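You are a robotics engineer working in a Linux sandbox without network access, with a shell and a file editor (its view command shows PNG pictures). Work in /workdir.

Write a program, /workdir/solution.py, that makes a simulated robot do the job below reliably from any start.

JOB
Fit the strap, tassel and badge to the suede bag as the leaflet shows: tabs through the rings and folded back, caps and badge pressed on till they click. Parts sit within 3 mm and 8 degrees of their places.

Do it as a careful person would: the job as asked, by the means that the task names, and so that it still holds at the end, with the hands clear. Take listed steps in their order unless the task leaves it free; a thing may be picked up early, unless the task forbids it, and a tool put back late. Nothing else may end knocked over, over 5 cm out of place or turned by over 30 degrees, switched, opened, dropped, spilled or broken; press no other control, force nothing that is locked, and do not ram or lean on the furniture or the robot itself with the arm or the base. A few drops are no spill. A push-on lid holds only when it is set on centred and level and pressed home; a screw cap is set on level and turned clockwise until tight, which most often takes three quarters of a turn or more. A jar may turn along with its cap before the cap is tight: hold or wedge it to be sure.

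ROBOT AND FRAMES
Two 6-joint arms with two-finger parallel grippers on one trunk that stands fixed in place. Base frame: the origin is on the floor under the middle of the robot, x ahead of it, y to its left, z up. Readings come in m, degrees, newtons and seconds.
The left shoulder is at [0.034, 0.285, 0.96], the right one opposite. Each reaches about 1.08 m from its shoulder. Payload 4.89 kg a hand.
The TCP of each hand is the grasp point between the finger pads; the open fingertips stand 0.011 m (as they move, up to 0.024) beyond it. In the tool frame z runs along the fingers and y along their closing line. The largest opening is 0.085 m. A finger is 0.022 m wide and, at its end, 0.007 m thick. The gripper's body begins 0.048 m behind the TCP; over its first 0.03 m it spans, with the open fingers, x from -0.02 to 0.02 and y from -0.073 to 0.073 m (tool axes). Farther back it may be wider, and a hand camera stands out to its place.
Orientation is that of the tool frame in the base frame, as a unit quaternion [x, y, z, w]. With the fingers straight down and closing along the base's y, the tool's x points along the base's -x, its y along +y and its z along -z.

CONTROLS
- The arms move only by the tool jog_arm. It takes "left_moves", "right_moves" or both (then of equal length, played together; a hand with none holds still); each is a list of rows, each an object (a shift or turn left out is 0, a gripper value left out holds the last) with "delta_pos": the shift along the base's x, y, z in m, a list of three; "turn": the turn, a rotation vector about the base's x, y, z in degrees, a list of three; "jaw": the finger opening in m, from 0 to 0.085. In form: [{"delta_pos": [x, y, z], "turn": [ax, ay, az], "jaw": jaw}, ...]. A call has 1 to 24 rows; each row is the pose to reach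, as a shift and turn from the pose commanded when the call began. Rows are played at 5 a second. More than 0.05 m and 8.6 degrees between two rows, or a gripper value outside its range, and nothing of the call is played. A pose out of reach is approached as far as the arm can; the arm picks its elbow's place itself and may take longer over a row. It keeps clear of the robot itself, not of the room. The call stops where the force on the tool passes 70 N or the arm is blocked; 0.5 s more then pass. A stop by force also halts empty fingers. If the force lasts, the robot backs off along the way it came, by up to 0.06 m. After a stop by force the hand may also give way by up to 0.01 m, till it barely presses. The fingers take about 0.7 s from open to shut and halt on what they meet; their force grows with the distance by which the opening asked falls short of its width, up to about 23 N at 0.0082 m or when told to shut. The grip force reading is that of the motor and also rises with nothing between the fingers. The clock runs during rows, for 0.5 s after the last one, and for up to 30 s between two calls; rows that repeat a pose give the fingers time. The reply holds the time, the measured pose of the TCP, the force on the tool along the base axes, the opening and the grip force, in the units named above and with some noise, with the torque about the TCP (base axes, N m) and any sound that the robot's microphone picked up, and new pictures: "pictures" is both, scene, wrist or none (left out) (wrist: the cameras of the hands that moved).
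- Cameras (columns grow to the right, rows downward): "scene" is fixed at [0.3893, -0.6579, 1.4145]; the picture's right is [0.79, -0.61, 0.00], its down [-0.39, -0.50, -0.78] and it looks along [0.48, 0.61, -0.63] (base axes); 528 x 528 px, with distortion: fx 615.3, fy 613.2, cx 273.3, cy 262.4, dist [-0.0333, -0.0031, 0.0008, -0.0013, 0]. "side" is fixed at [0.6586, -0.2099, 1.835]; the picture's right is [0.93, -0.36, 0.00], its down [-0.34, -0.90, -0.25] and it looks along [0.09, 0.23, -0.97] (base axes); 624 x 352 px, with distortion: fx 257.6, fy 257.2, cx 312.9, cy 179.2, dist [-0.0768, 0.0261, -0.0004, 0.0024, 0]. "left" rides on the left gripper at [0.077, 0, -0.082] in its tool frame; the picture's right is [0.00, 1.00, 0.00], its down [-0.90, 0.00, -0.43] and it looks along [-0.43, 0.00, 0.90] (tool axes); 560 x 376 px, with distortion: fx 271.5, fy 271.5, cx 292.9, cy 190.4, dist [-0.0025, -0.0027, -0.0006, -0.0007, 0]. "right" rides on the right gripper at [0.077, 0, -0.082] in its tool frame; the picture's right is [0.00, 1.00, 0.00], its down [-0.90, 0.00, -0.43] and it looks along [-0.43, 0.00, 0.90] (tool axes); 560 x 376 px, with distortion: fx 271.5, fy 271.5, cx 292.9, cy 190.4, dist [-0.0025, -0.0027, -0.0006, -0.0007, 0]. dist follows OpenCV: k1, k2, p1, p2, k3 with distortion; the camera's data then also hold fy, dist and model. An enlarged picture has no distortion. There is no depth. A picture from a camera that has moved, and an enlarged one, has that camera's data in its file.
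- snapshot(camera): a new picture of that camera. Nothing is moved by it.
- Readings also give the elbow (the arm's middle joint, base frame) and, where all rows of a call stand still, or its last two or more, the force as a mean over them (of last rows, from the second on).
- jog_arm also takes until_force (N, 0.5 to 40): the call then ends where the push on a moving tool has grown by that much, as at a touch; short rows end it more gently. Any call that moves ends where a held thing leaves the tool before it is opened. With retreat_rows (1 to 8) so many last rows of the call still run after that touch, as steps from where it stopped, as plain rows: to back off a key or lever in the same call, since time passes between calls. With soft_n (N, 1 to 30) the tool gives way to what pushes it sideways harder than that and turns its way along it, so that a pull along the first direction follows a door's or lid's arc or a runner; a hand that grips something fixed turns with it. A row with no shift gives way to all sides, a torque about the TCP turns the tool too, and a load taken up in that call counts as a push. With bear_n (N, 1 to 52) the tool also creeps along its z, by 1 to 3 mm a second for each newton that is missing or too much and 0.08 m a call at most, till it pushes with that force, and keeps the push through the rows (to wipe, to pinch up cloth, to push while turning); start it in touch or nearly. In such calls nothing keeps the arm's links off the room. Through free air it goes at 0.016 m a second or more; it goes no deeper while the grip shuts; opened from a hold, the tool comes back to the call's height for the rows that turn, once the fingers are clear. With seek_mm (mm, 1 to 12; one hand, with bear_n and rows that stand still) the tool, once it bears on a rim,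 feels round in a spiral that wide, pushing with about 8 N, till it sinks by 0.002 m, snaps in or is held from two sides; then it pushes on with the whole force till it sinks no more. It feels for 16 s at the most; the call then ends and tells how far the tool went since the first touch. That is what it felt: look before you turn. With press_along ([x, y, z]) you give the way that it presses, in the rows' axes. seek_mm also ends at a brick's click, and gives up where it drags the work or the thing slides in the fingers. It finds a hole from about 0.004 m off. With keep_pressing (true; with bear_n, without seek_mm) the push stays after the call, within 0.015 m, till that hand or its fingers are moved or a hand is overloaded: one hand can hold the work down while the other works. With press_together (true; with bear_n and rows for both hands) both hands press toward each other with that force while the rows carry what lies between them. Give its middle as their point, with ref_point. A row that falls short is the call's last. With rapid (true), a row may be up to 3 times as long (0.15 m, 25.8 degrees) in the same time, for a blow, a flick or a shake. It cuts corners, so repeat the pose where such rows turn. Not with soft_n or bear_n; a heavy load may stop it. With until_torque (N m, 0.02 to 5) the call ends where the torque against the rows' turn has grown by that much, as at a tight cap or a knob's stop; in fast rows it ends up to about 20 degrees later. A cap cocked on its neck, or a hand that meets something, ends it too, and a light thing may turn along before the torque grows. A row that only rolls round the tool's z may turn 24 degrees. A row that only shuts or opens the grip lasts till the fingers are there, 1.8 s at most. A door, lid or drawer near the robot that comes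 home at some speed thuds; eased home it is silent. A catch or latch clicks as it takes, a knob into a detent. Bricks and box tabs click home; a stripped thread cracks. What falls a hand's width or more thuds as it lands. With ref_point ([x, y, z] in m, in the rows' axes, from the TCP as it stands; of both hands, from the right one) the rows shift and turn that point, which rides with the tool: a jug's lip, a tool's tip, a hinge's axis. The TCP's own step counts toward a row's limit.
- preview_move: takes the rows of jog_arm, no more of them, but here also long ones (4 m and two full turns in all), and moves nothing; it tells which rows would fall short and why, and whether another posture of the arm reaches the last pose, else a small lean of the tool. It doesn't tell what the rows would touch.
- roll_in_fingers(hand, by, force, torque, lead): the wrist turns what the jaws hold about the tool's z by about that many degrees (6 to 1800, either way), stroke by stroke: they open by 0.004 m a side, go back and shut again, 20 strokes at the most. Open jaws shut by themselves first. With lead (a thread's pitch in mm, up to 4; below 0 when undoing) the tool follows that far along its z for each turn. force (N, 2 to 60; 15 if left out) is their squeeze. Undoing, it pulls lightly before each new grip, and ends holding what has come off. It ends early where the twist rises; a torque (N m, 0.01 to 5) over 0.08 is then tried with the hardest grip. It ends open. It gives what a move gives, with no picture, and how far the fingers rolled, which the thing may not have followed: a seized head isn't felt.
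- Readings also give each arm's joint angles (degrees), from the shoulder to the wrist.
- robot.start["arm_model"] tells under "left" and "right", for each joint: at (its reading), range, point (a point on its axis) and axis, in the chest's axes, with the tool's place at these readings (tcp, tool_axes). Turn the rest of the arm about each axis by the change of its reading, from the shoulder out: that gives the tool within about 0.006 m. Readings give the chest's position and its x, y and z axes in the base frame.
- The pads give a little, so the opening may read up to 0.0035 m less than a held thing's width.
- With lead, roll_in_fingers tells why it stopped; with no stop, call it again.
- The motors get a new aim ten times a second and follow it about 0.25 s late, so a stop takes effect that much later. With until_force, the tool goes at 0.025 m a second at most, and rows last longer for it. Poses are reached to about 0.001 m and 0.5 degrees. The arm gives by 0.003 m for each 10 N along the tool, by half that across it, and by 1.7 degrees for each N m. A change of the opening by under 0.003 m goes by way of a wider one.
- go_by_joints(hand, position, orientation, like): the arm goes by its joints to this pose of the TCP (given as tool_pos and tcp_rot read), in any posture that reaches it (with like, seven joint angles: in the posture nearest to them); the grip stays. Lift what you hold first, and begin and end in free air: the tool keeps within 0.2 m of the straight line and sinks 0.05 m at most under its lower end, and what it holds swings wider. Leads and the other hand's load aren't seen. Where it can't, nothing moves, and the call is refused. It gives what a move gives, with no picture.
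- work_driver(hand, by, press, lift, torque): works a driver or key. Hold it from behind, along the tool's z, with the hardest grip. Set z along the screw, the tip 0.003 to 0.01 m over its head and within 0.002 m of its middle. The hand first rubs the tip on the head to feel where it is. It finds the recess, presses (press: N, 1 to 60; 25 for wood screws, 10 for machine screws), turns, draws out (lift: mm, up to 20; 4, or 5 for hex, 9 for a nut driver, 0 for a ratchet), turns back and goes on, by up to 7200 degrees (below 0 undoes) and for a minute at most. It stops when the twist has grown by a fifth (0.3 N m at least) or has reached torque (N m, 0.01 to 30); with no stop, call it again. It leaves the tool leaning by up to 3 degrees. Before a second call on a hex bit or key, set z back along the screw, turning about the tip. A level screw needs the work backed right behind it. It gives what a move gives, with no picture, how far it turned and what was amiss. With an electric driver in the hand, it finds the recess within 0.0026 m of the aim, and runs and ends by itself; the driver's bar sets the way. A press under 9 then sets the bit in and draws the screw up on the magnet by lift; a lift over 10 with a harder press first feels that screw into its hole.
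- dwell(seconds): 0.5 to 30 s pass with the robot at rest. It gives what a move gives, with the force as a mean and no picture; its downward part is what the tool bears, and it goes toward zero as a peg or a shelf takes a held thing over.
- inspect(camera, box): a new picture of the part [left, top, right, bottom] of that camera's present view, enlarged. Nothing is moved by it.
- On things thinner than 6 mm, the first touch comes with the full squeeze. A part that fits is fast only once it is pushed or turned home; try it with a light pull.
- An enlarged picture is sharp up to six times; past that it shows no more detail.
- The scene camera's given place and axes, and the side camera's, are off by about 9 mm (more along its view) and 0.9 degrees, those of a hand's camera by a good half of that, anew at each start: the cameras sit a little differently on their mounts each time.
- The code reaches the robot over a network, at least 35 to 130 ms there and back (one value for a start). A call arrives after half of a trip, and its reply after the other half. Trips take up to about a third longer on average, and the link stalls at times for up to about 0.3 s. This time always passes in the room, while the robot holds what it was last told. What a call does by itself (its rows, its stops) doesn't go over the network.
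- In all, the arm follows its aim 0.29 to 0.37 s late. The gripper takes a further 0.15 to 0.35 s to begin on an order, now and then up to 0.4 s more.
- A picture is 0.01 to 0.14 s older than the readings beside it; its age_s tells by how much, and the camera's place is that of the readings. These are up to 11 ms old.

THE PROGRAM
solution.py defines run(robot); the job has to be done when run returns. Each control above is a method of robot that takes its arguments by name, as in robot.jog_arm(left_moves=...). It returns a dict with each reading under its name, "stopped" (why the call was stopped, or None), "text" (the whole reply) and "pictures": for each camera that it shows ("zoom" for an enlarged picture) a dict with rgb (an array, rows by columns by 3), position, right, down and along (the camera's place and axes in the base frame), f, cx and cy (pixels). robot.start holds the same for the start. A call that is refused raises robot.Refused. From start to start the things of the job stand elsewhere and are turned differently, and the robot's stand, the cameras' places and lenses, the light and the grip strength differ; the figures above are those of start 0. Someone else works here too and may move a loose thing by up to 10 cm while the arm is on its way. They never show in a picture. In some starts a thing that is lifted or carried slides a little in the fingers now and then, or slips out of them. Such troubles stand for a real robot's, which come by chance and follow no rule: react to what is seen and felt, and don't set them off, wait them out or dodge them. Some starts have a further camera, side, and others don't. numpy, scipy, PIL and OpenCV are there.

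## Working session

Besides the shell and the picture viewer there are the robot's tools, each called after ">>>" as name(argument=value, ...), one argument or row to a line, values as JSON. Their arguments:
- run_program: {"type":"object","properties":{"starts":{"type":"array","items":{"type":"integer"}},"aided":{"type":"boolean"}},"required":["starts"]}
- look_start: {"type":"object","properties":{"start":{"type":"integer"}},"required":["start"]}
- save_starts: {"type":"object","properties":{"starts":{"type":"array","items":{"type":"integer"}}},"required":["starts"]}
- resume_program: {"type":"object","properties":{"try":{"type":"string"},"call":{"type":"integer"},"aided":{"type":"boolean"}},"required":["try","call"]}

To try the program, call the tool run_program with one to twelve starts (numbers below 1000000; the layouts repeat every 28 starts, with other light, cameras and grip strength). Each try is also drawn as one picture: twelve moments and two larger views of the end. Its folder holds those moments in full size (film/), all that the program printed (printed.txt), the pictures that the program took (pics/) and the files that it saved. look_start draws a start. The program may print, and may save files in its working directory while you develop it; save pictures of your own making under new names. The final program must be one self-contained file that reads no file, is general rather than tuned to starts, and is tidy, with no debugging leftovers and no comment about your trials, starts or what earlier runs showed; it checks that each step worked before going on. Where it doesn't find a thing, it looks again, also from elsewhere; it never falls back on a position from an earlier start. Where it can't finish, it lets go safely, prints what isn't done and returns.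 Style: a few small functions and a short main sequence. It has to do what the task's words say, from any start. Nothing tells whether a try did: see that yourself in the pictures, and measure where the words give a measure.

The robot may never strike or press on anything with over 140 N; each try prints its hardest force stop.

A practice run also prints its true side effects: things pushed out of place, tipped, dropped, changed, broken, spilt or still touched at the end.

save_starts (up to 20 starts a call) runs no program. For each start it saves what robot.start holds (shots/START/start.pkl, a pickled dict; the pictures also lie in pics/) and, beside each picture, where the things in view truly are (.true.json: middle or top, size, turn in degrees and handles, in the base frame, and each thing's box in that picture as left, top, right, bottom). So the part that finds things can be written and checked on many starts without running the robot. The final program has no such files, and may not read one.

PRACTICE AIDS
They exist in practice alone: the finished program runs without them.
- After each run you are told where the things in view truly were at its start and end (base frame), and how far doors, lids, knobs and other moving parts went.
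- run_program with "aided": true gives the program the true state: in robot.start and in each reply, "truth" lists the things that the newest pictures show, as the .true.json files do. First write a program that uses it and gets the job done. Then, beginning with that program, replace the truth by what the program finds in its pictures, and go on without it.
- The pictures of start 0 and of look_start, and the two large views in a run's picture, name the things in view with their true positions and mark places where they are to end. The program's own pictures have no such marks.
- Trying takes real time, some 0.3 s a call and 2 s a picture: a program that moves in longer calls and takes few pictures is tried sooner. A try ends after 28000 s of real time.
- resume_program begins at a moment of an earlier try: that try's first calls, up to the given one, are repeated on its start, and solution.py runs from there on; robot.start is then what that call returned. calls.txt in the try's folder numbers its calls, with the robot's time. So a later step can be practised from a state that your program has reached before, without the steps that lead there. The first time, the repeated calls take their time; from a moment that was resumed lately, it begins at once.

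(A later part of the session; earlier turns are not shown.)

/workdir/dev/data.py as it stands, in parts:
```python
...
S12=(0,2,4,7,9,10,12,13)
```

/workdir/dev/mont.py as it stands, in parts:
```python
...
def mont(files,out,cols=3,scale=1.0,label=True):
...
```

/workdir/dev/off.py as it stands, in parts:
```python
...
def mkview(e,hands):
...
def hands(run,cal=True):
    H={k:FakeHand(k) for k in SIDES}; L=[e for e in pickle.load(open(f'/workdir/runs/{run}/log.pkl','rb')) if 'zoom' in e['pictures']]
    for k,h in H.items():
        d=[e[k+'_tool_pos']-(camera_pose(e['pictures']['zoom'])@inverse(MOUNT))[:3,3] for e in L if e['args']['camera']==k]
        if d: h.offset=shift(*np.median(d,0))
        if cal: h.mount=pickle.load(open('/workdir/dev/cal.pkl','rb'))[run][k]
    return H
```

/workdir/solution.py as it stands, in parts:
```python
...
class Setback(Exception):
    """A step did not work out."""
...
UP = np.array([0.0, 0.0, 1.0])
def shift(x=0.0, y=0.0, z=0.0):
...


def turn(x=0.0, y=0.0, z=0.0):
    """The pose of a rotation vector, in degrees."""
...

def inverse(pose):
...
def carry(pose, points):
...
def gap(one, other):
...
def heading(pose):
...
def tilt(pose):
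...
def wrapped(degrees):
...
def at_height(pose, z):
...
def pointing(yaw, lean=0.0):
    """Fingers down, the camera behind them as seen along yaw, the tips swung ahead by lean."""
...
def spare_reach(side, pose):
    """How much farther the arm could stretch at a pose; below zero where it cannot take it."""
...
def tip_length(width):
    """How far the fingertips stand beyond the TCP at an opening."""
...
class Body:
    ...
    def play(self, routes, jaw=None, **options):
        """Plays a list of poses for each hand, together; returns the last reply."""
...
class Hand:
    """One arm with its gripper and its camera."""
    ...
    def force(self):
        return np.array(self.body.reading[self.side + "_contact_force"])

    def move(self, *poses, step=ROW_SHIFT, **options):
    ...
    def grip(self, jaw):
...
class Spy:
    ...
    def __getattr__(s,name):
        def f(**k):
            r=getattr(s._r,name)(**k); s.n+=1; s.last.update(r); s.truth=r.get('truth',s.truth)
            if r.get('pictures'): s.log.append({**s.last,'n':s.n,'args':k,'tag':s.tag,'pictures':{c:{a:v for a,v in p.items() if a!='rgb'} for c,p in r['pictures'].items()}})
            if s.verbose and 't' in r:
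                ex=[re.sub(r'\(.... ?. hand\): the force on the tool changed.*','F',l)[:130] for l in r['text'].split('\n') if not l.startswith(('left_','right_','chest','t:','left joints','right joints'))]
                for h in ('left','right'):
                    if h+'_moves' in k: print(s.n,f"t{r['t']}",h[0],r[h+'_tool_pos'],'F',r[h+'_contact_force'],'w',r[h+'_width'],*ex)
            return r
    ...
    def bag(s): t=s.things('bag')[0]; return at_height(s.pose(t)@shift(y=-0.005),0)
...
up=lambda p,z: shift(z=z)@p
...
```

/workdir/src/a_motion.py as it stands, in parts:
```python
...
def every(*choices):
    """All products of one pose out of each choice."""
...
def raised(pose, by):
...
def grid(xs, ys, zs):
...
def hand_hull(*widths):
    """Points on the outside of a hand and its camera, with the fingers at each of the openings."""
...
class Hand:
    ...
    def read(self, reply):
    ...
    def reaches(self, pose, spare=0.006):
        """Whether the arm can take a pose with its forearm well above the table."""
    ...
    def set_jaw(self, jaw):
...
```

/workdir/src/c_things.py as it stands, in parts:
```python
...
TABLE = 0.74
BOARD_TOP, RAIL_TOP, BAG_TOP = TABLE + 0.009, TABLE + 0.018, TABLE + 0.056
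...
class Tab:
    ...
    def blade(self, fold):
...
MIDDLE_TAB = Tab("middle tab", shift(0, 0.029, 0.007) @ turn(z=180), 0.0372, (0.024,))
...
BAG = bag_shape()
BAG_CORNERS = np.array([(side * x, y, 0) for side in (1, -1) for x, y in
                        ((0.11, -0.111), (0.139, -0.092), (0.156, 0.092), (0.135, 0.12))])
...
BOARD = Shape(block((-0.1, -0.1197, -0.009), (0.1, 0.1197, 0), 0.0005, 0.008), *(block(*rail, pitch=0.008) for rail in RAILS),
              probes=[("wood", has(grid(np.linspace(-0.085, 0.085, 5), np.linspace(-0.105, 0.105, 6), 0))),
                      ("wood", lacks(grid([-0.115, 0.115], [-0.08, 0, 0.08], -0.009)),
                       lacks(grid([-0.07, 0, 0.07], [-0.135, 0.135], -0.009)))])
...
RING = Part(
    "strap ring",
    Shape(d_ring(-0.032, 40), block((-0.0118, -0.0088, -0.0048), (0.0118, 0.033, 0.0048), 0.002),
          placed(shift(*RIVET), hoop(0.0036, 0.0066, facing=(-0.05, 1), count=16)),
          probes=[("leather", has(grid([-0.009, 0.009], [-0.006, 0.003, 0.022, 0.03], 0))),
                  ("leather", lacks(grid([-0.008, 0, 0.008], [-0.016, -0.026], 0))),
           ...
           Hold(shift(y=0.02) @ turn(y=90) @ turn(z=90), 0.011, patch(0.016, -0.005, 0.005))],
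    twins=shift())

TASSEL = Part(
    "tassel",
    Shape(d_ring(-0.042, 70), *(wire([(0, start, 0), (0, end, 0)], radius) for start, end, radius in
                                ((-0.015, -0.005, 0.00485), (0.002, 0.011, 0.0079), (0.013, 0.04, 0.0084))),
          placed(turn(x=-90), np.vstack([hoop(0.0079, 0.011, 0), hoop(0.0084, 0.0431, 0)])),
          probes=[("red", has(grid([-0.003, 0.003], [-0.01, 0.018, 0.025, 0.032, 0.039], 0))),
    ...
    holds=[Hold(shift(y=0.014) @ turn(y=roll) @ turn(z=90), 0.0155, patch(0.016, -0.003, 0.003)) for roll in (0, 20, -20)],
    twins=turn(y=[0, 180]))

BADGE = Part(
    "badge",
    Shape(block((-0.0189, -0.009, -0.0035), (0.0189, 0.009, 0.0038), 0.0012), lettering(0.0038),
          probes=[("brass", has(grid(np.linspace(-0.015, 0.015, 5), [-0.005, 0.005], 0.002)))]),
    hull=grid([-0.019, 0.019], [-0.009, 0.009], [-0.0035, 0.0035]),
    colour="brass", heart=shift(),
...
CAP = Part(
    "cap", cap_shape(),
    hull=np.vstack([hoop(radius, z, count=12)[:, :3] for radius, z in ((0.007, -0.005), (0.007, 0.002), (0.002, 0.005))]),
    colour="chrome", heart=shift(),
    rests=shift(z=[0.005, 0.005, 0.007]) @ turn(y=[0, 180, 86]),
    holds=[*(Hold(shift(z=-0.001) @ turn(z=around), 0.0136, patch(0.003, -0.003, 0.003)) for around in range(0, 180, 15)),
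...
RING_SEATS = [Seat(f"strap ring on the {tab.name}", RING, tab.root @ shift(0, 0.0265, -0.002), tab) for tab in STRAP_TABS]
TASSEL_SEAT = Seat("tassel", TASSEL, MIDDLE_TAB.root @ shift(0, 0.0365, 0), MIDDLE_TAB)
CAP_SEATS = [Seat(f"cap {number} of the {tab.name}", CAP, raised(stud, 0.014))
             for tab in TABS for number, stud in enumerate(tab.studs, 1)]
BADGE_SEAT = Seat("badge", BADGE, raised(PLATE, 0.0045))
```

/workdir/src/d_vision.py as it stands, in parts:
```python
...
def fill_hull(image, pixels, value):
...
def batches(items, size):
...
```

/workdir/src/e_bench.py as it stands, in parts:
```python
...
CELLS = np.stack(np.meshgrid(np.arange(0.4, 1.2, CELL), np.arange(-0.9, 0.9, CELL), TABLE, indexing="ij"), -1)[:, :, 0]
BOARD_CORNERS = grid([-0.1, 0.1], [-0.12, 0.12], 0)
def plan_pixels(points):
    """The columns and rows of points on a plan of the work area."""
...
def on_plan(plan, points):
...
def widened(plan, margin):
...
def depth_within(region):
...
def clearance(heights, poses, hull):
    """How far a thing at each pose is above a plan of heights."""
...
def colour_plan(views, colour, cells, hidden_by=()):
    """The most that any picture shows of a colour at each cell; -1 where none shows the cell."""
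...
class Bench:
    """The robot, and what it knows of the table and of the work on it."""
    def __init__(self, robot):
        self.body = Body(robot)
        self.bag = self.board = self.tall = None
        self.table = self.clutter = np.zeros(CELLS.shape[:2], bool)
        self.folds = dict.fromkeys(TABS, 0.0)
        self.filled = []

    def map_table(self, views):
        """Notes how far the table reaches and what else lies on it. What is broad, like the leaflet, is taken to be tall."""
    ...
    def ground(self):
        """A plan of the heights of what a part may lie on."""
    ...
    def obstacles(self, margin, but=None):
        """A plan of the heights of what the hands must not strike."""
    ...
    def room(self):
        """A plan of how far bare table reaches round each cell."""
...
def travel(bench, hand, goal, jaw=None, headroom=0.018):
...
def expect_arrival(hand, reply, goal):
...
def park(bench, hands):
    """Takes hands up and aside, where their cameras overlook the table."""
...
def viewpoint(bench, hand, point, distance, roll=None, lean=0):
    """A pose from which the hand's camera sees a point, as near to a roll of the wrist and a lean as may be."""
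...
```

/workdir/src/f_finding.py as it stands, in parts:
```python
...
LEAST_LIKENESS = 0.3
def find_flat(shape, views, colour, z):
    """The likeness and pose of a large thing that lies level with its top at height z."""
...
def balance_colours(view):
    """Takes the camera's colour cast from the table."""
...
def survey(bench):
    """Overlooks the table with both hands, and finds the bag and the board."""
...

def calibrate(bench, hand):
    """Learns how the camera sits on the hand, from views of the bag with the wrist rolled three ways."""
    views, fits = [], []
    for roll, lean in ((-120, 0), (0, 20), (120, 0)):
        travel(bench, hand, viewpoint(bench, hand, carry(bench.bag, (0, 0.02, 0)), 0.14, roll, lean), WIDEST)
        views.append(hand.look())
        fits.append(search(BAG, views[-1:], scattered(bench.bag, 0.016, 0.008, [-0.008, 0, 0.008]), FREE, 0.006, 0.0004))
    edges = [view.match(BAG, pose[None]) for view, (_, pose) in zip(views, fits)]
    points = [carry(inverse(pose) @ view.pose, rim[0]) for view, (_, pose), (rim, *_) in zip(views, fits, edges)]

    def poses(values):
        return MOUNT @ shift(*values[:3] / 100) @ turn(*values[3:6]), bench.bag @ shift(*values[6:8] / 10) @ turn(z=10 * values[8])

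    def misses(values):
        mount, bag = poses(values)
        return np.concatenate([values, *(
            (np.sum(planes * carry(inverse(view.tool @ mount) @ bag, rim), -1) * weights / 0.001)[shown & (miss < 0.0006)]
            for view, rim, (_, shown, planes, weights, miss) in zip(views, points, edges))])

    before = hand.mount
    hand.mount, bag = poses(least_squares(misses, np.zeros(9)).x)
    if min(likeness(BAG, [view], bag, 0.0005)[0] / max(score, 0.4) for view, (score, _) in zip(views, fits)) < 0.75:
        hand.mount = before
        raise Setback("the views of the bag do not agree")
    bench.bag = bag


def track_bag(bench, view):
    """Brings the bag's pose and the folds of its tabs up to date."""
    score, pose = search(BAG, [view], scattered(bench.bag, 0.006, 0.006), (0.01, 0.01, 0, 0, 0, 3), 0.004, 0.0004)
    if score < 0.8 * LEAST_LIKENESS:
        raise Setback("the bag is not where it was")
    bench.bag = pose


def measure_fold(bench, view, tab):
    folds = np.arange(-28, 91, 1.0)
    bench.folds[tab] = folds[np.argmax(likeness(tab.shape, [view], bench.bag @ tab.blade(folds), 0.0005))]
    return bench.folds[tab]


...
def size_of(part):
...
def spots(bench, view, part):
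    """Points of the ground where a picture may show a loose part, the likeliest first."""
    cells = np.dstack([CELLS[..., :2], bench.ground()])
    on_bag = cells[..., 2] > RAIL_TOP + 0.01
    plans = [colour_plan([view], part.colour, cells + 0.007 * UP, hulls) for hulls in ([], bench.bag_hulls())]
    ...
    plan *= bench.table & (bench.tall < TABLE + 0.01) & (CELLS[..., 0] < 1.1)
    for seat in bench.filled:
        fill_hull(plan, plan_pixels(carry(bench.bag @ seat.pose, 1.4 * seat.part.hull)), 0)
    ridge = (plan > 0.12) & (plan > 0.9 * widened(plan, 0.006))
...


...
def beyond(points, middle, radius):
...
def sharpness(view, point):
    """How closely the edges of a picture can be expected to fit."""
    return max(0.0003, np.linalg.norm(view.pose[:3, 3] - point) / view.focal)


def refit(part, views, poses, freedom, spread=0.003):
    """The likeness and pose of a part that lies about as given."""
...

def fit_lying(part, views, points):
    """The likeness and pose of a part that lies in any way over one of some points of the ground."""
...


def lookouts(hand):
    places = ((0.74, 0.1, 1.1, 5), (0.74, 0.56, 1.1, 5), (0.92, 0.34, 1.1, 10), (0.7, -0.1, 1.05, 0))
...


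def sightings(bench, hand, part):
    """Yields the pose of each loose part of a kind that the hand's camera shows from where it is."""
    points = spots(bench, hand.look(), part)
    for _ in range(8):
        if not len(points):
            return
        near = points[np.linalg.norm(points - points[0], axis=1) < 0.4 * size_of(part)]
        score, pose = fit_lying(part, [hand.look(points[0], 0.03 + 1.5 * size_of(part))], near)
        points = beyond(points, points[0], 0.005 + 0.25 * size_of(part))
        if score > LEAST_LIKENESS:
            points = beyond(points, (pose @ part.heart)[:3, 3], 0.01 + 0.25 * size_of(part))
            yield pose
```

View /workdir/v/a.png

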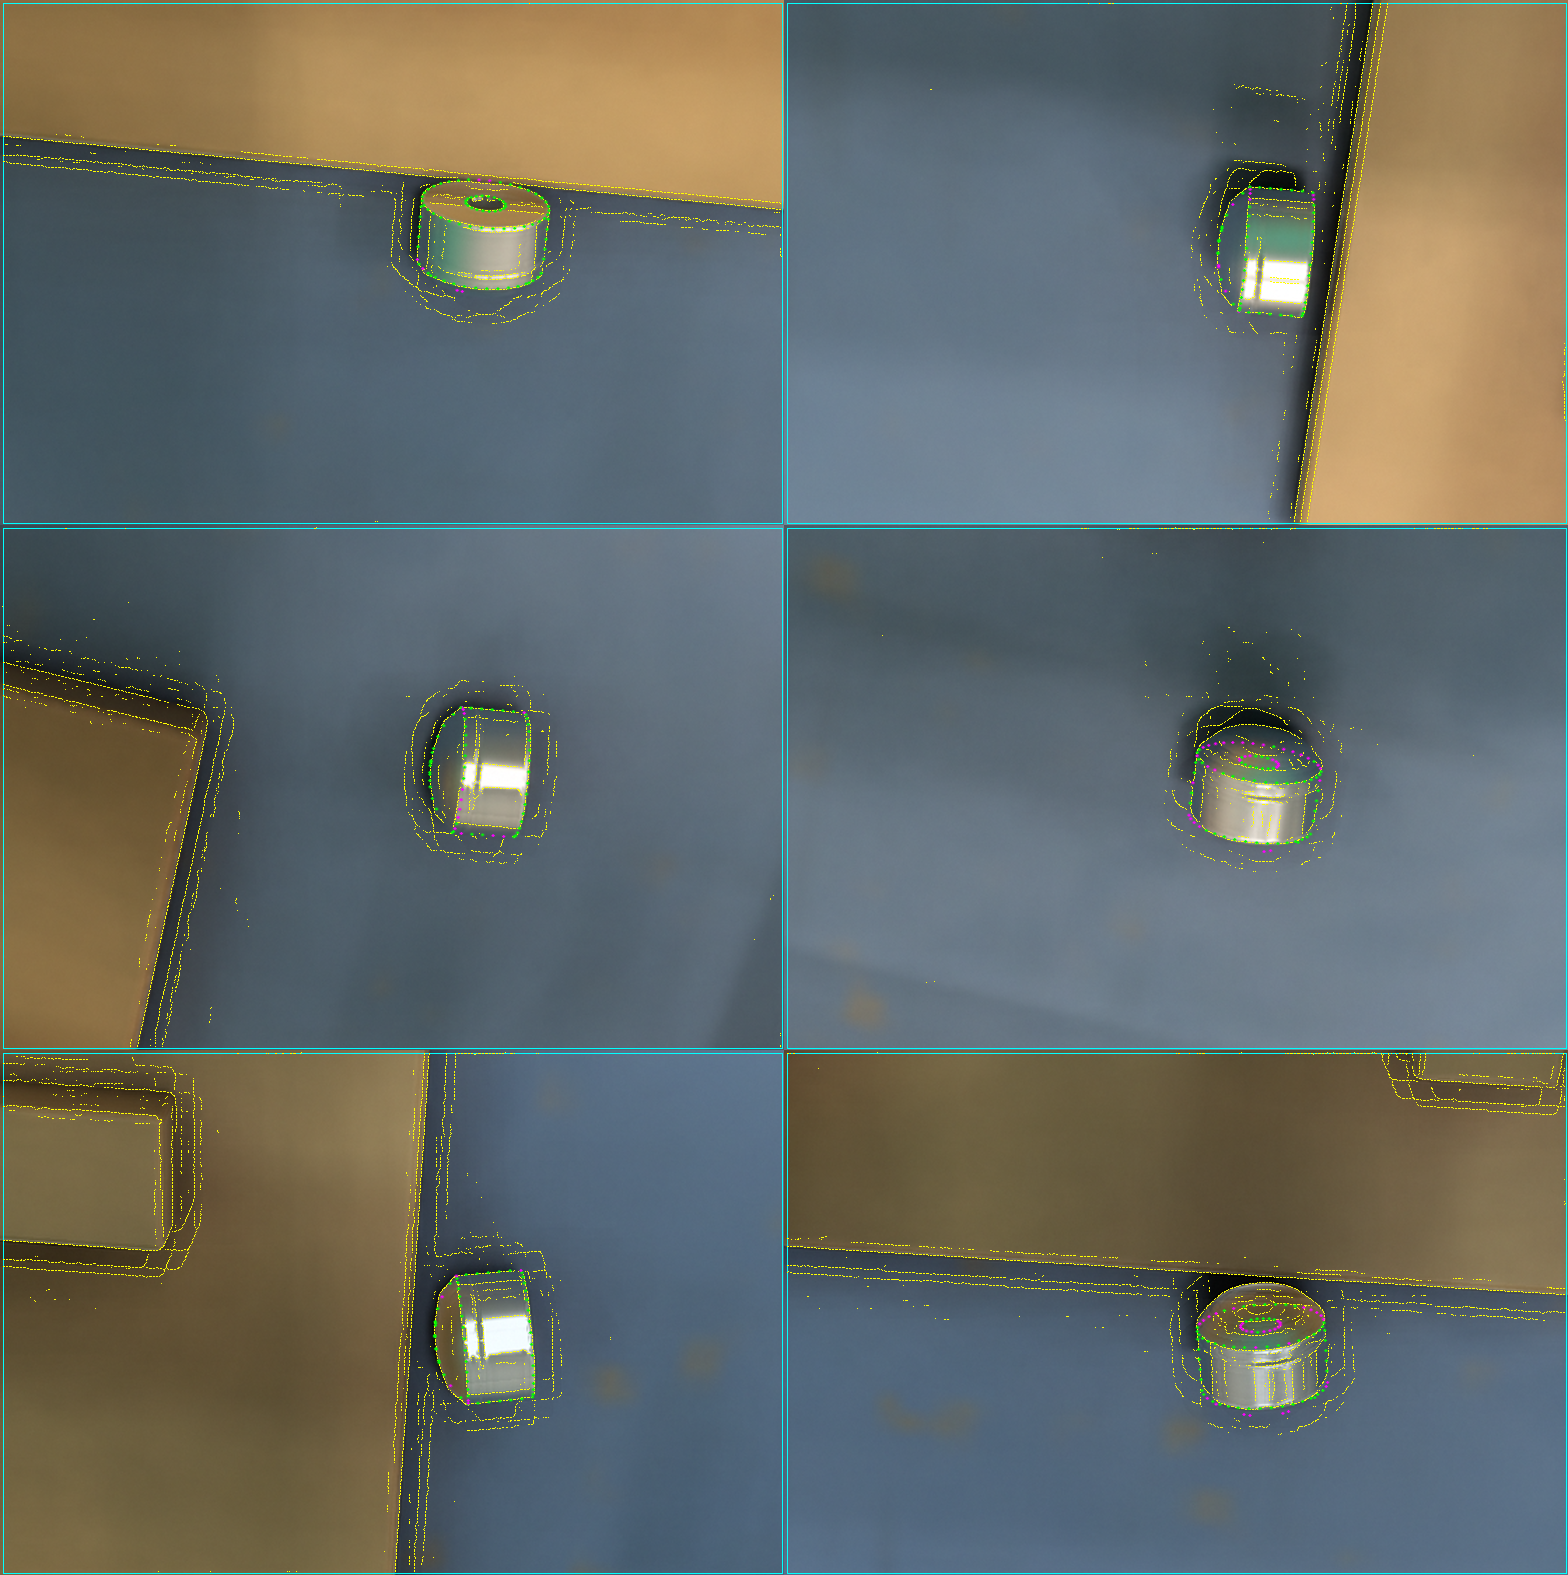

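```bash
cd /workdir && python - <<'E'
p='src/c_things.py'; s=open(p).read()
s=s.replace("twins=turn(y=[0, 180]))","twins=shift())")
open(p,'w').write(s)
p='src/e_bench.py'; s=open(p).read()
s=s.replace("        self.filled = []\n","        self.filled = []\n        self.lead, self.duds = None, []    # where the part being fetched was last, and where none could be had\n")
open(p,'w').write(s)
p='src/f_finding.py'; s=open(p).read()
s=s.replace('''    for seat in bench.filled:
        fill_hull(plan''','''    if part is CAP:
        plan *= widened(colour_plan([view], "red", cells + 0.007 * UP), 0.008) < 0.5
    for seat in bench.filled:
        fill_hull(plan''')
s=s.replace("return max(0.0003, np.linalg","return max(0.0002, np.linalg")
a=s.index('def lookouts')
s=s[:a]+'''def sightings(bench, hand, part):
    """Yields the pose of each loose part of a kind that the hand's camera shows from where it is."""
    points = spots(bench, hand.look(), part)
    for dud in bench.duds:
        points = beyond(points, dud, 0.012)
    for _ in range(6):
        if not len(points):
            return
        near = points[np.linalg.norm(points - points[0], axis=1) < 0.4 * size_of(part)]
        score, pose = fit_lying(part, [hand.look(points[0], 0.03 + 1.5 * size_of(part))], near)
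        points = beyond(points, points[0], 0.005 + 0.25 * size_of(part))
        if score > 0.8 * LEAST_LIKENESS:
            points = beyond(points, (pose @ part.heart)[:3, 3], 0.01 + 0.25 * size_of(part))
            yield pose


def lookouts(bench, part):
    """The hands and poses from which to look for a part, the most promising first."""
    if bench.lead:
        hand, point = bench.lead
        yield hand, viewpoint(bench, hand, point, 0.1)
    for hand in bench.body.hands[::1 if part is RING else -1]:
        yield hand, hand.rest
        for x, y, lean in ((0.74, 0.1, 5), (0.74, 0.56, 5), (0.88, 0.3, 10)):
            yield hand, shift(x, y * hand.sign, 1.08) @ pointing(0, lean)


def locate(bench, part):
    """A hand that sees a loose part of a kind, and about how that part lies."""
    for hand, lookout in lookouts(bench, part):
        travel(bench, hand, lookout, WIDEST)
        for pose in sightings(bench, hand, part):
            return hand, pose
    bench.duds.clear()
    raise Setback(f"no loose {part.name} is to be seen")


def close_views(bench, hand, part, pose):
    """Yields a growing list of close views of a part, each from another side."""
    views, roll = [], hand.roll(hand.pose)
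    while True:
        travel(bench, hand, viewpoint(bench, hand, pose[:3, 3], 0.07 + 0.4 * size_of(part), roll), 0.06)
        views.append(hand.look(pose[:3, 3], 0.035 + size_of(part)))
        yield views
        roll = hand.roll(hand.pose) - np.copysign(90, hand.roll(hand.pose))


def examine(bench, hand, part, pose):
    """The pose of a part as close views show it; one is enough if it plainly lies face up."""
    heart = (pose @ part.heart)[:3, 3]
    points = heart + grid([-0.005, 0, 0.005], [-0.005, 0, 0.005], 0)
    points[:, 2] = on_plan(bench.ground(), points)
    for views in close_views(bench, hand, part, pose):
        score, pose = fit_lying(part, views, points)
        if score < 0.8 * LEAST_LIKENESS:
            bench.duds.append(heart)
            raise Setback(f"the {part.name} is not where it seemed to be")
        if len(views) > 1 or (tilt(pose) < 1 and score > 0.45):
            bench.lead = hand, heart
            return pose
'''
open(p,'w').write(s)
E
cat > src/g_handling.py <<'E'


# ---------------------------------------------------------------- taking and putting down

# A part in the fingers: the tool's pose in the part's frame, and the opening.
Load = namedtuple("Load", "part grip width")
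LEANS = np.array([-60, -52, -44, -36, -28, -21, -14, -7, 0, 7, 14, 21, 28, 36, 44, 52, 60])
JAW_PLAY = 0.016


def loads_for(hand, pose, part, hold):
    """The grips of one hold that are within reach and give the pads enough to bear on, with their costs."""
    frame = pose @ hold.frame
    slope = np.degrees(np.arcsin(frame[2, 1].clip(-1, 1)))
    lean, offset, depth = np.tile(grid(LEANS, np.arange(-8, 9, 2) / 1000, np.array([0, 1, 2, 3, 4, 6, 9]) / 1000).T, 2)
    side = np.repeat([0, 180], len(lean) // 2)
    tips = shift(*frame[:3, 3]) @ turn(z=heading(frame)) @ turn(x=slope) @ pointing(side, lean) @ shift(offset, 0, depth)
    across, _, beyond_tip = carry(inverse(tips) @ frame, hold.contact).T
    cover = np.mean(np.clip(-np.maximum(np.abs(across) - 0.0105, beyond_tip) / 0.001 + 0.5, 0, 1), 0)
    tools = tips @ shift(z=-tip_length(hold.width))
    costs = (0.012 * np.abs(lean) + 2 * (1 - cover) + 25 * np.abs(offset) + 0.025 * abs(slope) + 5 * hold.width
             + 0.0006 * np.abs(hand.roll(tools) - hand.roll(hand.pose)))
    fit = (cover > 0.4) & hand.reaches(tools) & hand.reaches(raised(tools, 0.03)) & (abs(slope) < 42)
    return inverse(pose) @ tools[fit], costs[fit]


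def ways_to_hold(bench, hand, part, pose, but=None):
    """The costs and loads of the ways in which a hand can take a part as it lies, the best first."""
    tight, roomy = bench.obstacles(0.002, but), bench.obstacles(0.006, but)
    ways = []
    for hold in part.holds:
        grips, costs = loads_for(hand, pose, part, hold)
        hull = hand_hull(hold.width, hold.width + JAW_PLAY)
        free = clearance(tight, pose @ grips, hull) > 0.0006
        costs = costs[free] + 0.4 * (clearance(roomy, pose @ grips[free], hull) < 0.0006)
        ways += [(cost, Load(part, grip, hold.width)) for cost, grip in zip(costs, grips[free])]
    return sorted(ways, key=lambda way: way[0])


def way_to_seat(bench, hand, seat, pose, ways):
    """The best load with which the hand can also bring the part to its seat, and the part's pose on the bag."""
    places = every(seat.pose, seat.part.twins)
    tight, roomy = bench.obstacles(0.002, seat), bench.obstacles(0.006, seat)
    for batch in batches(ways, 150):
        grips = np.array([load.grip for _, load in batch])
        tools = bench.bag @ places @ grips[:, None]
        costs = np.array([cost for cost, _ in batch])[:, None] + 0.0006 * np.abs(hand.roll(tools) - hand.roll(pose @ grips)[:, None])
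        if seat.tab:
            costs = costs + 0.5 * (grips[:, None, 1, 0] > 0)
        fit = hand.reaches(tools, 0.01) & hand.reaches(raised(tools, 0.08 if seat.tab else 0.02), 0.01)
        hull = hand_hull(batch[0][1].width, batch[0][1].width + 0.01)
        for heights, price in ((tight, np.inf), (roomy, 0.4)):
            costs[fit] += np.where(clearance(heights, tools[fit], hull) < 0, price, 0)
        costs[~fit] = np.inf
        if np.isfinite(costs).any():
            way, twin = np.unravel_index(costs.argmin(), costs.shape)
            return batch[way][1], places[twin]
    return None, None


def take(bench, hand, pose, load):
    """Closes the fingers on a part, after a last look from just above it."""
    part = load.part
    travel(bench, hand, raised(pose @ load.grip, 0.03), load.width + JAW_PLAY, 0.07 if part is RING else 0.018)
    score, pose = refit(part, [hand.look(pose[:3, 3], 0.035 + size_of(part))], pose, (0.01, 0.01, 0, 0, 0, 1))
    if score < 0.6 * LEAST_LIKENESS:
        raise Setback(f"the {part.name} is no longer where it was")
    goal = pose @ load.grip
    hand.move(raised(goal, 0.018), goal, goal, step=0.005, until_force=5)
    if gap(hand.pose, goal) > 0.003:
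        raise Setback(f"something keeps the fingers from the {part.name}")
    hand.set_jaw(0)
    if not -0.003 < hand.width - load.width < 0.003:
        raise Setback(f"the fingers did not close on the {part.name} as meant")
    ahead, _, deeper = (inverse(goal) @ hand.pose)[:3, 3]
    hand.load = load._replace(grip=load.grip @ shift(ahead, 0, deeper))


def release(hand, play=JAW_PLAY):
    """Opens the fingers and draws them back."""
    hand.set_jaw(min(WIDEST, hand.width + play))
    hand.load = None
    hand.move(raised(hand.pose @ shift(z=-0.022), 0.004), step=0.012)


def check_grip(hand, view):
    """Measures how the part sits in the fingers."""
    part, pose = hand.load.part, view.tool @ inverse(hand.load.grip)
    slid = view.tool @ every(shift(*grid(np.arange(-6, 7, 1.5) / 1000, 0, [-0.003, 0, 0.003]).T), inverse(hand.load.grip))
    firm = search(part.shape, [view], pose, (0.001, 0.0003, 0.00005, 0.1, 0.3, 0.3), 0.001, 0.0002, view.tool)
    loose = search(part.shape, [view], slid, (0.003, 0.0003, 0.002, 1, 5, 1), 0.002, 0.0002, view.tool)
    score, pose = loose if loose[0] > 1.2 * firm[0] else firm
    if score < 0.5 * LEAST_LIKENESS:
        raise Setback(f"the {part.name} does not sit well in the fingers")
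    hand.load = hand.load._replace(grip=inverse(pose) @ view.tool)


def free_spot(bench, hand, part, pose):
    """A point of bare table near a part and well within reach."""
    wish = carry(pose, (0, -0.06, 0)) if part is RING else pose[:3, 3]
    stretch = np.linalg.norm((CELLS - hand.base)[..., :2], axis=-1)
    cost = np.linalg.norm(CELLS - wish, axis=-1) + 2 * (stretch - 0.84).clip(0) - 5 * bench.room().clip(0, 0.055)
    return CELLS.reshape(-1, 3)[cost.argmin()]


def way_to_right(bench, hand, pose, ways):
    """A load and a pose to put the part down in, as nearly face up as the hand can turn it at one go."""
    part, ways = ways[0][1].part, ways[:3000]
    grips = np.array([load.grip for _, load in ways])
    angles = np.arange(-170, 181, 10)
    attitudes = np.concatenate([turn(x=angles), turn(y=angles)])
    ups, hull = attitudes[:, 2, :3].T, hand_hull(ways[0][1].width, ways[0][1].width + JAW_PLAY)
    sole = np.min(part.hull @ ups, 0)
    drop = (sole - np.vstack([np.min(carry(batch, hull) @ ups, 1) for batch in batches(grips, 200)])).clip(0)
    lean = np.degrees(np.arccos(np.clip(-grips[:, :3, 2] @ ups, -1, 1)))
    costs = (np.array([cost for cost, _ in ways])[:, None] + 0.01 * lean + 150 * drop + 100 * (lean > 62)
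             + np.interp(tilt(attitudes), [0, 25, 180], [0, 0.3, 12]))
    spot, heights = free_spot(bench, hand, part, pose), bench.obstacles(0.008)
    yaws = np.array(sorted(range(-180, 180, 10), key=abs))[:13 if part is RING else None]
    for way, attitude in zip(*np.unravel_index(np.argsort(costs, None)[:1500], costs.shape)):
        lift = drop[way, attitude] - sole[attitude] + 0.001
        places = raised(shift(*spot), lift) @ turn(z=heading(pose) + yaws) @ attitudes[attitude]
        places = places[hand.reaches(places @ grips[way], 0.015)]
        places = places[clearance(heights, places @ grips[way], hull) > 0.0005]
        if len(places):
            return ways[way][1], places[0]
    raise Setback(f"there is no way to lay the {part.name} down better")


def put_down(bench, hand, place):
    goal = place @ hand.load.grip
    travel(bench, hand, raised(goal, 0.012))
    hand.move(goal, goal, step=0.004, until_force=4)
    bench.lead = hand, place[:3, 3]
    release(hand)


def fetch(bench, seat):
    """Finds a part for a seat, lays it face up if need be and picks it up. Returns the hand and the part's pose on the bag."""
    for _ in range(5):
        hand, pose = locate(bench, seat.part)
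        pose = examine(bench, hand, seat.part, pose)
        ways = ways_to_hold(bench, hand, seat.part, pose)
        if not ways:
            bench.duds.append(pose[:3, 3])
            raise Setback(f"the fingers cannot get at the {seat.part.name}")
        load, place = way_to_seat(bench, hand, seat, pose, ways if tilt(pose) < 45 else [])
        if load:
            take(bench, hand, pose, load)
            return hand, place
        load, place = way_to_right(bench, hand, pose, ways)
        take(bench, hand, pose, load)
        put_down(bench, hand, place)
    raise Setback(f"the {seat.part.name} will not lie face up")
E
cat > src/h_layout.py <<'E'


# ---------------------------------------------------------------- laying the bag out

COARSE = CELLS[2::5, 2::5]


def shortfall(bench, bags):
    """By how much the hands fall short of the seats, with the bag at each pose."""
    left, right = bench.body.hands
    needs = [(left, seat.pose @ shift(0, 0.015, 0.1), 0) for seat in RING_SEATS]
    needs += [(right, raised(seat.pose, 0.04), 14) for seat in CAP_SEATS]
    needs += [(right, raised(seat.pose, 0.1), 0) for seat in (TASSEL_SEAT, BADGE_SEAT)]
    spare = [hand.spare_reach(shift(*np.moveaxis((bags @ pose)[..., :3, 3], -1, 0)) @ pointing(30, lean)) for hand, pose, lean in needs]
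    return (0.02 - np.min(spare, 0)).clip(0)


def covered(plan, yaw):
    """The sum of a plan under the bag, for the bag at each coarse cell."""
    outline = fill_hull(np.zeros((41, 41), np.float32), carry(turn(z=yaw), BAG_CORNERS)[:, 1::-1] * 100 + 20, 1)
    return cv2.filter2D(cv2.blur(np.float32(plan), (5, 5))[2::5, 2::5], -1, outline, borderType=cv2.BORDER_REPLICATE)


def bag_path(bench, goal_yaw):
    """The cost and the poses of the bag's way to a yaw and into reach that disturbs least."""
    start_yaw = heading(bench.bag)
    yaws = np.pad(np.linspace(start_yaw, goal_yaw, int(abs(goal_yaw - start_yaw) / 7.5) + 2), 4, "edge")
    board = fill_hull(np.zeros(bench.table.shape, np.float32), plan_pixels(carry(bench.board, BOARD_CORNERS)), 1)
    things = np.float32(bench.clutter + 3 * board + 10 * (bench.tall > TABLE))
    in_the_way = widened(things, 0.008) + 5 * depth_within(~bench.table)
    crowded = 10 * in_the_way + 1.5 * widened(np.float32(bench.clutter), 0.04)
    places = shift(*np.moveaxis(COARSE, -1, 0)) @ shift(z=BAG_TOP - TABLE)
    stretch = (0.03 - np.max([hand.spare_reach(places @ pointing(0)) for hand in bench.body.hands], 0)).clip(0)
    strides = 0.3 * np.sum(np.mgrid[-3:4, -3:4] ** 2, 0)
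    apart = gap(places, bench.bag)
    totals = [np.where(apart == apart.min(), 0, 1e9)]
    for yaw in yaws[1:]:
        totals.append(ndimage.grey_erosion(totals[-1], structure=-strides) + covered(in_the_way, yaw) + 1000 * stretch)
    final = totals.pop() + covered(crowded, goal_yaw) + 1e5 * shortfall(bench, places @ turn(z=goal_yaw))
    cells = [np.array(np.unravel_index(final.argmin(), final.shape))]
    for total in reversed(totals):
        row, column = cells[0]
        before = np.pad(total, 3, constant_values=1e9)[row:row + 7, column:column + 7] + strides
        cells.insert(0, cells[0] - 3 + np.unravel_index(before.argmin(), before.shape))
    middles = ndimage.uniform_filter1d(COARSE[tuple(np.transpose(cells))], 3, 0, mode="nearest")
    return final.min() + 2 * abs(wrapped(goal_yaw)), shift(*(middles - middles[0] + bench.bag[:3, 3]).T) @ turn(z=yaws)


def tab_pinch(bench, path):
    """The hand and its poses for leading the bag by the middle tab along as much of a path as it can."""
    pinch = MIDDLE_TAB.blade(np.clip(bench.folds[MIDDLE_TAB], -25, 25)) @ shift(z=0.015)
    options = []
    for hand, (side, lean, sideways) in itertools.product(bench.body.hands, grid([0, 180], [0, 15, -15, 30, -30], [0, 15, -15])):
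        poses = path @ shift(*pinch[:3, 3]) @ turn(x=sideways) @ pointing(side, lean) @ shift(z=-0.017)
        fit = hand.reaches(raised(poses, 0.05)) & (np.abs(np.diff(hand.roll(poses), prepend=hand.roll(poses[0]))) < 50)
        count = np.cumprod(fit).sum()
        options.append((50 * count - abs(lean) - 3 * abs(sideways) + 20 * hand.spare_reach(poses).min(), hand, poses[:count]))
    return max(options, key=lambda option: option[0])[1:]


def lead_bag(bench, path):
    """Takes most of the bag's weight by its middle tab and slides it along a path."""
    hand, poses = tab_pinch(bench, path)
    if len(poses) < 2:
        raise Setback("the bag is out of reach")
    travel(bench, hand, raised(poses[0], 0.05), 0.036)
    track_bag(bench, hand.look())
    if gap(bench.bag, path[0]) > 0.006:
        raise Setback("the bag has been moved")
    expect_arrival(hand, hand.move(poses[0], until_force=8), poses[0])
    hand.set_jaw(0)
    reply = hand.move(*raised(poses, 0.0085), poses[-1], poses[-1])
    release(hand, 0.03)
    if reply["stopped"]:
        raise Setback(f"the bag did not follow: {reply['stopped']}")


def lay_out_bag(bench):
    """Turns the bag's top toward the strap's side, within reach of both hands."""
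    for moves in range(4):
        survey(bench)
        if abs(heading(bench.bag) - 5) < 22 and shortfall(bench, bench.bag) < (0.008 if moves else 0.001):
            return
        goals = [yaw + whole for yaw in (-10, 0, 20) for whole in (-360, 0, 360) if abs(yaw + whole - heading(bench.bag)) < 250]
        lead_bag(bench, min((bag_path(bench, goal) for goal in goals), key=lambda plan: plan[0])[1])
    raise Setback("the bag is still not laid out")
E
cat > src/i_steps.py <<'E'


# ---------------------------------------------------------------- the steps of the leaflet

def heard_click(reply):
    return "heard: click" in reply["text"] or "heard: snap" in reply["text"]


def over_seat(bench, hand, place, along=0.0, above=0.0):
    """The tool's pose that holds the part so far along and above its place on the bag."""
    return bench.bag @ place @ shift(0, along, above) @ hand.load.grip


def thread(bench, seat):
    """Lowers a ring over its tab, and bends the tab half over so that the ring stays at its root."""
    hand, place = fetch(bench, seat)
    tab = seat.tab
    if seat.part is RING:
        travel(bench, hand, over_seat(bench, hand, place, 0.16, 0.09), headroom=0.07)
    travel(bench, hand, over_seat(bench, hand, place, 0.015, tab.length + 0.02), headroom=0.012)
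    view = hand.look(carry(bench.bag @ tab.root, (0, 0.02, 0.03)), 0.2)
    track_bag(bench, view)
    check_grip(hand, view)
    fold = np.radians(measure_fold(bench, view, tab))
    back, top = tab.length * np.sin(fold) + 0.004, tab.length * np.cos(fold)
    low = min(0.5 * tab.length, top - 0.008)
    hand.move(*[over_seat(bench, hand, place, -back, top + 0.014)] * 2, step=0.015)
    way = [(-back, top + 0.002), (-low * np.tan(fold) - 0.004, low), (-low - 0.011, low), (-low, low), (-0.004, 0.004), (0, 0.001)]
    goals = [over_seat(bench, hand, place, *point) for point in way]
    expect_arrival(hand, hand.move(*goals, goals[-1], step=0.005, until_force=6), goals[-1])
    release(hand)
    bench.folds[tab] = 45
    bench.filled.append(seat)
    bench.lead = None


def fold(bench, seat):
    """Folds a tab back over its studs with the fingertips, till it clicks."""
    tab, hand = seat.tab, bench.body.left if seat.part is RING else bench.body.right
    radius = np.mean([gap(at_height(tab.root, 0), stud) for stud in tab.studs])

    def tips(along, above):
        return shift(*carry(bench.bag @ tab.root, (0, along, above + tip_length(0.009)))) @ pointing(heading(bench.bag) + 90)

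    travel(bench, hand, tips(0.02, tab.length + 0.02), 0.009)
    view = hand.look()
    track_bag(bench, view)
    lean = np.sin(np.radians(measure_fold(bench, view, tab)))
    behind = 0.018 - min(tab.length * lean, radius * lean)
    hand.move(tips(behind, tab.length + 0.01), tips(behind, radius + 0.004), step=0.02)
    reply = hand.move(tips(min(behind, 0), radius), tips(-0.7 * radius, 0.6 * radius), tips(-radius, 0.008), tips(-radius, -0.003),
                      step=0.004, until_force=9)
    hand.move(tips(-radius, 0.035))
    if not heard_click(reply):
        raise Setback("the tab did not click")
    bench.folds[tab] = 90


def press_on(bench, seat):
    """Sets a cap or the badge on its place and presses it home."""
    hand, place = fetch(bench, seat)
    travel(bench, hand, over_seat(bench, hand, place, above=0.02))
    hand.move(*[over_seat(bench, hand, place, above=0.018)] * 2)
    track_bag(bench, hand.look())
    check_grip(hand, hand.look(carry(bench.bag @ place, 0.01 * UP), 0.02 + size_of(seat.part)))
    hand.move(*[over_seat(bench, hand, place, above=0.007)] * 2, step=0.006)
    reply = hand.move(over_seat(bench, hand, place, above=0.006), over_seat(bench, hand, place, above=-0.008), step=0.0015, until_force=14)
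    if not heard_click(reply):
        hand.move(raised(hand.pose, 0.006))
        reply = bench.body.play({hand: [hand.pose] * 6}, bear_n=22, seek_mm=3, press_along=[0, 0, -1])
    release(hand, 0.01)
    if not heard_click(reply):
        raise Setback(f"the {seat.part.name} did not click")
    bench.filled.append(seat)
    bench.lead = None


def let_go(bench):
    """Puts down what the hands hold and takes them clear."""
    for hand in bench.body.hands:
        if hand.load and hand.width > hand.load.width - 0.004:
            part, pose = hand.load.part, hand.pose @ inverse(hand.load.grip)
            sole = carry(pose, part.hull)[:, 2].min()
            put_down(bench, hand, shift(*free_spot(bench, hand, part, pose) - (*pose[:2, 3], sole)) @ pose)
        elif gap(hand.pose, hand.rest) > 0.03:
            release(hand)
    park(bench, bench.body.hands)


def attempt(bench, name, step, *arguments):
    """Takes a step, and again after a fresh look round if it does not work out."""
    for number in range(5):
        try:
            if number:
                let_go(bench)
                survey(bench)
            step(bench, *arguments)
            return True
        except Setback as setback:
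            print(f"{name}: {setback}")
    return False


def steps(bench):
    def each(verb, step, seats):
        return [(f"{verb} the {seat.tab.name if step is fold else seat.name}", step, seat) for seat in seats]

    return [("find the bag", survey),
            *((f"gauge the {hand.side} camera", calibrate, hand) for hand in bench.body.hands),
            ("lay out the bag", lay_out_bag),
            *each("hang", thread, RING_SEATS), *each("fold", fold, RING_SEATS), *each("press on", press_on, CAP_SEATS[:4]),
            *each("hang", thread, [TASSEL_SEAT]), *each("fold", fold, [TASSEL_SEAT]),
            *each("press on", press_on, [CAP_SEATS[4], BADGE_SEAT])]


def run(robot):
    bench = Bench(robot)
    to_do = steps(bench)
    while to_do and attempt(bench, *to_do[0]):
        to_do.pop(0)
    attempt(bench, "take the hands clear", let_go)
    print("Not done: " + "; ".join(name for name, *_ in to_do) if to_do else "Strap, tassel and badge are fitted.")
E
cat > dev/trace.py <<'E'

# ---- dev only
import time, pickle, re, functools, traceback, builtins
np.set_printoptions(precision=4,suppress=True,linewidth=200)
class Dev: pass
D=Dev(); D.f=open('trace.txt','w'); D.n=0; D.t=0; D.truth=[]; D.known={}; D.views=[]; D.stack=[]; D.t0=time.time(); D.bench=None
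def log(*a): builtins.print(f'{D.n} t{D.t:.0f}',' '*len(D.stack),*a,file=D.f,flush=True)
def print(*a): builtins.print(f'[{D.n} t{D.t:.0f}]',*a); log('!!',*a)
def mm(v): return '('+' '.join(f'{1000*x:.1f}' for x in v)+')'
def ps(P): return f'{mm(P[:3,3])}y{heading(P):.1f}t{tilt(P):.0f}'
def fmt(r):
    if isinstance(r,np.ndarray) and r.shape==(4,4): return ps(r)
    if isinstance(r,Load): return f'Load[{mm(r.grip[:3,3])} z{r.grip[:3,2].round(2)} x{r.grip[:3,0].round(1)} w{r.width}]'
    if isinstance(r,Hand): return r.side
    if isinstance(r,(Seat,Tab,Part)): return r.name
    if isinstance(r,(float,np.floating)): return f'{r:.3f}'
    if isinstance(r,tuple): return ' '.join(map(fmt,r))
    if isinstance(r,(list,np.ndarray)): return f'n={len(r)}'
    return '' if r is None or isinstance(r,(Bench,View,Shape)) else str(r)[:40]
class Spy:
    def __init__(s,robot): s._r=robot; s.start=robot.start; s.Refused=robot.Refused; D.truth=robot.start.get('truth',[])
    def __getattr__(s,name):
        def f(**k):
            r=getattr(s._r,name)(**k); D.n+=1; D.t=r.get('t',D.t); D.truth=r.get('truth',D.truth)
            if 't' in r:
                ex=[re.sub(r'the force on the tool changed.*','F',l)[:110] for l in r['text'].split('\n') if not l.startswith(('left_','right_','chest','t:','left joints','right joints'))]
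                for h in ('left','right'):
                    if h+'_moves' in k and (ex or len(k)>1 or len(k[h+'_moves'])==1): log('.',h[0],mm(r[h+'_tool_pos']),'F',r[h+'_contact_force'],'w',r[h+'_width'],*ex)
            return r
        return f
def tpose(t): return shift(*t['centre'])@turn(z=t.get('yaw',0))
def tbag():
    for t in D.truth:
        if 'bag' in t['name']: D.known['bag']=at_height(tpose(t)@shift(y=-0.005),BAG_TOP)
    return D.known.get('bag')
def tnear(name,p):
    c=[t for t in D.truth if name in t['name']]
    if not c: return ''
    t=min(c,key=lambda t:np.linalg.norm(t['centre']-p)); return f"TRUE d{mm(t['centre']-p)}y{t.get('yaw')}t{t.get('tilt')}"
def trel(*names):
    B=D.bench.bag if D.bench.bag is not None else tbag()
    if B is None: return ''
    o=[]
    for t in D.truth:
        q=carry(inverse(B),t['centre'])
        if any(n in t['name'] for n in names) and np.abs(q).max()<0.2: o.append(f"{t['name'][:9]} {t['now']}" if 'now' in t else f"{t['name'].split()[-1]} {mm(q)}y{wrapped(t.get('yaw',0)-heading(B)):.0f}t{t.get('tilt')}")
    return 'TRUE '+'; '.join(o) if o else ''
def traced(name,enter=False,extra=None):
    fn=globals()[name]
    @functools.wraps(fn)
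    def g(*a,**k):
        if enter: log('>',name,*map(fmt,a))
        D.stack.append(name)
        try: r=fn(*a,**k)
        finally: D.stack.pop()
        if not enter or extra or r is not None: log(name,fmt(r),extra(r,*a) if extra else '')
        return r
    globals()[name]=g
_look=Hand.look
def look(self,*a):
    v=_look(self,*a); log('look',self.side[0],'pic',len(D.views))
    D.views.append(dict(n=D.n,side=self.side,tool=v.tool,focal=v.focal,centre=v.centre,width=self.width,mount=self.mount,cast=self.cast,stack=list(D.stack),truth=D.truth,bag=D.bench.bag,board=D.bench.board,load=self.load and (self.load.part.name,self.load.grip))); return v
Hand.look=look
_search=search
def search(*a,**k):
    r=_search(*a,**k)
    if D.stack and D.stack[-1] in('check_grip','track_bag','calibrate','take','seat_error'): log('search',f'{r[0]:.2f}',ps(inverse(a[1][0].tool)@r[1]) if D.stack[-1]=='check_grip' else ps(r[1]))
    return r
def install():
    G=globals(); state=lambda r,b,*a: trel('ring','tab','tassel','cap','badge')
    for n,e,x in (('survey',False,lambda r,b: ps(b.bag)+trel('bag')),('calibrate',False,lambda r,b,h: mm((inverse(MOUNT)@h.mount)[:3,3])+ps(b.bag)+trel('bag')),
        ('lead_bag',True,lambda r,b,p:'goal '+ps(p[-1])),('track_bag',False,lambda r,b,v:trel('bag')),('measure_fold',False,lambda *a:trel('tab')),
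        ('fit_lying',False,lambda r,p,*a:tnear(p.name,r[1][:3,3])),('examine',False,None),('ways_to_hold',False,None),('way_to_seat',False,None),('way_to_right',False,None),('take',True,None),
        ('check_grip',False,lambda r,h,v:tnear(h.load.part.name,(v.tool@inverse(h.load.grip))[:3,3])),('put_down',True,None),('let_go',True,None),
        ('thread',True,state),('fold',True,state),('press_on',True,state),('seat_error',False,state),('adjust',True,state)):
        if n in G: traced(n,e,x)
    _init=Bench.__init__
    def init(self,robot): _init(self,robot); D.bench=self
    Bench.__init__=init
    _attempt=attempt
    def att(bench,name,*a):
        pickle.dump(dict(name=name,hands={h.side:(h.mount,h.cast,h.offset,{k:v for k,v in h.lens.items()}) for h in bench.body.hands},bag=bench.bag,folds=list(bench.folds.values()),filled=[s.name for s in bench.filled]),open(f'state{D.n}.pkl','wb'))
        log('=====',name)
        if D.stop and D.stop in name: return False
        return _attempt(bench,name,*a)
    G['attempt']=att
D.stop=None; D.main=run
def run(robot):
    install()
    try: D.main(Spy(robot))
    except Exception: print(traceback.format_exc()[-900:])
    finally: pickle.dump(D.views,open('views.pkl','wb')); print('real',round(time.time()-D.t0),'pics',len(D.views))
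E
cat > build.sh <<'E'
#!/bin/sh
cd /workdir; cat src/*.py "$@" > solution.py; python -c "import ast;ast.parse(open('solution.py').read())"; python -m pyflakes solution.py 2>/dev/null | head
E
chmod +x build.sh; ./build.sh dev/trace.py
cat > /tmp/t4.py <<'E'
import sys; sys.path.insert(0,'dev')
from off import *
class R: pass
ims=[]
for s in S12:
    r=f'012_start{s}'; L=load(r); H=hands(r,s not in(10,13)); V=[mkview(e,H) for e in L if e['tag']=='survey0']
    for v in V: balance_colours(v)
    R.start=pickle.load(open(f'shots/{s}/start.pkl','rb')); b=Bench(R)
    b.bag=find_flat(BAG,V,'suede',BAG_TOP)[1]; b.board=find_flat(BOARD,V,'wood',BOARD_TOP)[1]; b.map_table(V); t=time.time()
    goals = [yaw + whole for yaw in (-10, 0, 20) for whole in (-360, 0, 360) if abs(yaw + whole - heading(b.bag)) < 250]
    c,path=min((bag_path(b, goal) for goal in goals), key=lambda plan: plan[0]); h,poses=tab_pinch(b,path)
    print(s,round(c),path[-1][:2,3],heading(path[-1]).round(),h.side,len(poses),len(path),round(time.time()-t,2),shortfall(b,path[-1]))
    h=b.obstacles(0.002); im=np.dstack([np.uint8(((h-TABLE)*2500).clip(0,255)),b.clutter*np.uint8(255),b.table*np.uint8(120)])
    for i,P in enumerate(path): cv2.polylines(im,[cv2.convexHull(plan_pixels(carry(P,BAG_CORNERS)).astype(np.int32))],True,(255,255,255) if i==len(path)-1 else (130,130,130),1+(i==len(path)-1))
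    ims.append(im[50:,150:800]); b.bag=path[-1]
    for k in b.folds: b.folds[k]=90
    T={tuple(t['centre']):t for v in V for t in v.e['truth']}
    for t in T.values():
        for part,seat in ((RING,RING_SEATS[0]),(CAP,CAP_SEATS[0]),(TASSEL,TASSEL_SEAT),(BADGE,BADGE_SEAT)):
            if part.name in t['name']:
                hand=b.body.left if part is RING else b.body.right; P=tpose(t)@turn(y=t['tilt'] if t['tilt']>45 else 0); t0=time.time()
                w=ways_to_hold(b,hand,part,P); t1=time.time()
                if not w: print('   NO WAY',t['name'],t['centre']); continue
                l,pl=way_to_seat(b,hand,seat,P,w if t['tilt']<45 else [])
                if l is None:
                    l,pl=way_to_right(b,hand,P,w); print('   ',t['name'],t['tilt'],len(w),'lean',round(180-tilt(P@l.grip)),'->',round(180-tilt(pl@l.grip)),'tilt',round(tilt(pl)),'z',pl[2,3].round(4),'w',l.width,(inverse(l.grip)[:3,3]*1000).round(),round(t1-t0,2),round(time.time()-t1,2))
mont(ims,'v/a.png',3,1)
E
python /tmp/t4.py
```

```text
0 2 [0.7557 0.0371] 0.0 left 32 32 0.81 0.0
    rivet cap 85 1 lean 22 -> 53 tilt 40 z 0.7577 w 0.01 [ 8. -0. 21.] 0.13 0.05
   NO WAY rivet cap [0.947, -0.297, 0.745]
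    rivet cap 87 1184 lean 7 -> 60 tilt 20 z 0.748 w 0.0136 [-3.  0. 21.] 0.17 0.17
2 0 [ 0.7426 -0.0308] 0.0 right 23 23 0.51 0.0
    rivet cap 180 2389 lean 44 -> 56 tilt 80 z 0.7531 w 0.0136 [ 5.  0. 23.] 0.31 0.27
4 156 [0.7577 0.0777] -10.0 left 11 11 0.26 0.008885764342590679
    strap ring 98 1425 lean 52 -> 60 tilt 40 z 0.7622 w 0.011 [12.  0. 31.] 0.05 0.19
7 68 [0.7778 0.0367] -10.0 right 23 23 0.32 0.004505476002674019
9 10 [ 0.7797 -0.0047] 0.0 right 30 30 0.8 0.0002030238247710918
    strap ring 180 543 lean 60 -> 60 tilt 60 z 0.7696 w 0.024 [ 3. -0. 36.] 0.04 0.1
10 29 [ 0.7358 -0.1046] 0.0 right 22 22 0.46 0.0
12 76 [0.7147 0.0744] -10.0 left 34 42 0.48 0.0
    rivet cap 85 20 lean 22 -> 53 tilt 40 z 0.7569 w 0.01 [ 4. -0. 24.] 0.16 0.05
    rivet cap 180 2476 lean 60 -> 40 tilt 80 z 0.7525 w 0.0136 [-7.  0. 22.] 0.29 0.24
13 25 [ 0.7472 -0.1008] 0.0 right 10 10 0.25 0.0
    strap ring 103 1434 lean 53 -> 60 tilt 40 z 0.7622 w 0.011 [10. -0. 31.] 0.05 0.15
    rivet cap 180 1944 lean 60 -> 40 tilt 80 z 0.7525 w 0.0136 [-7. -0. 22.] 0.3 0.19
```

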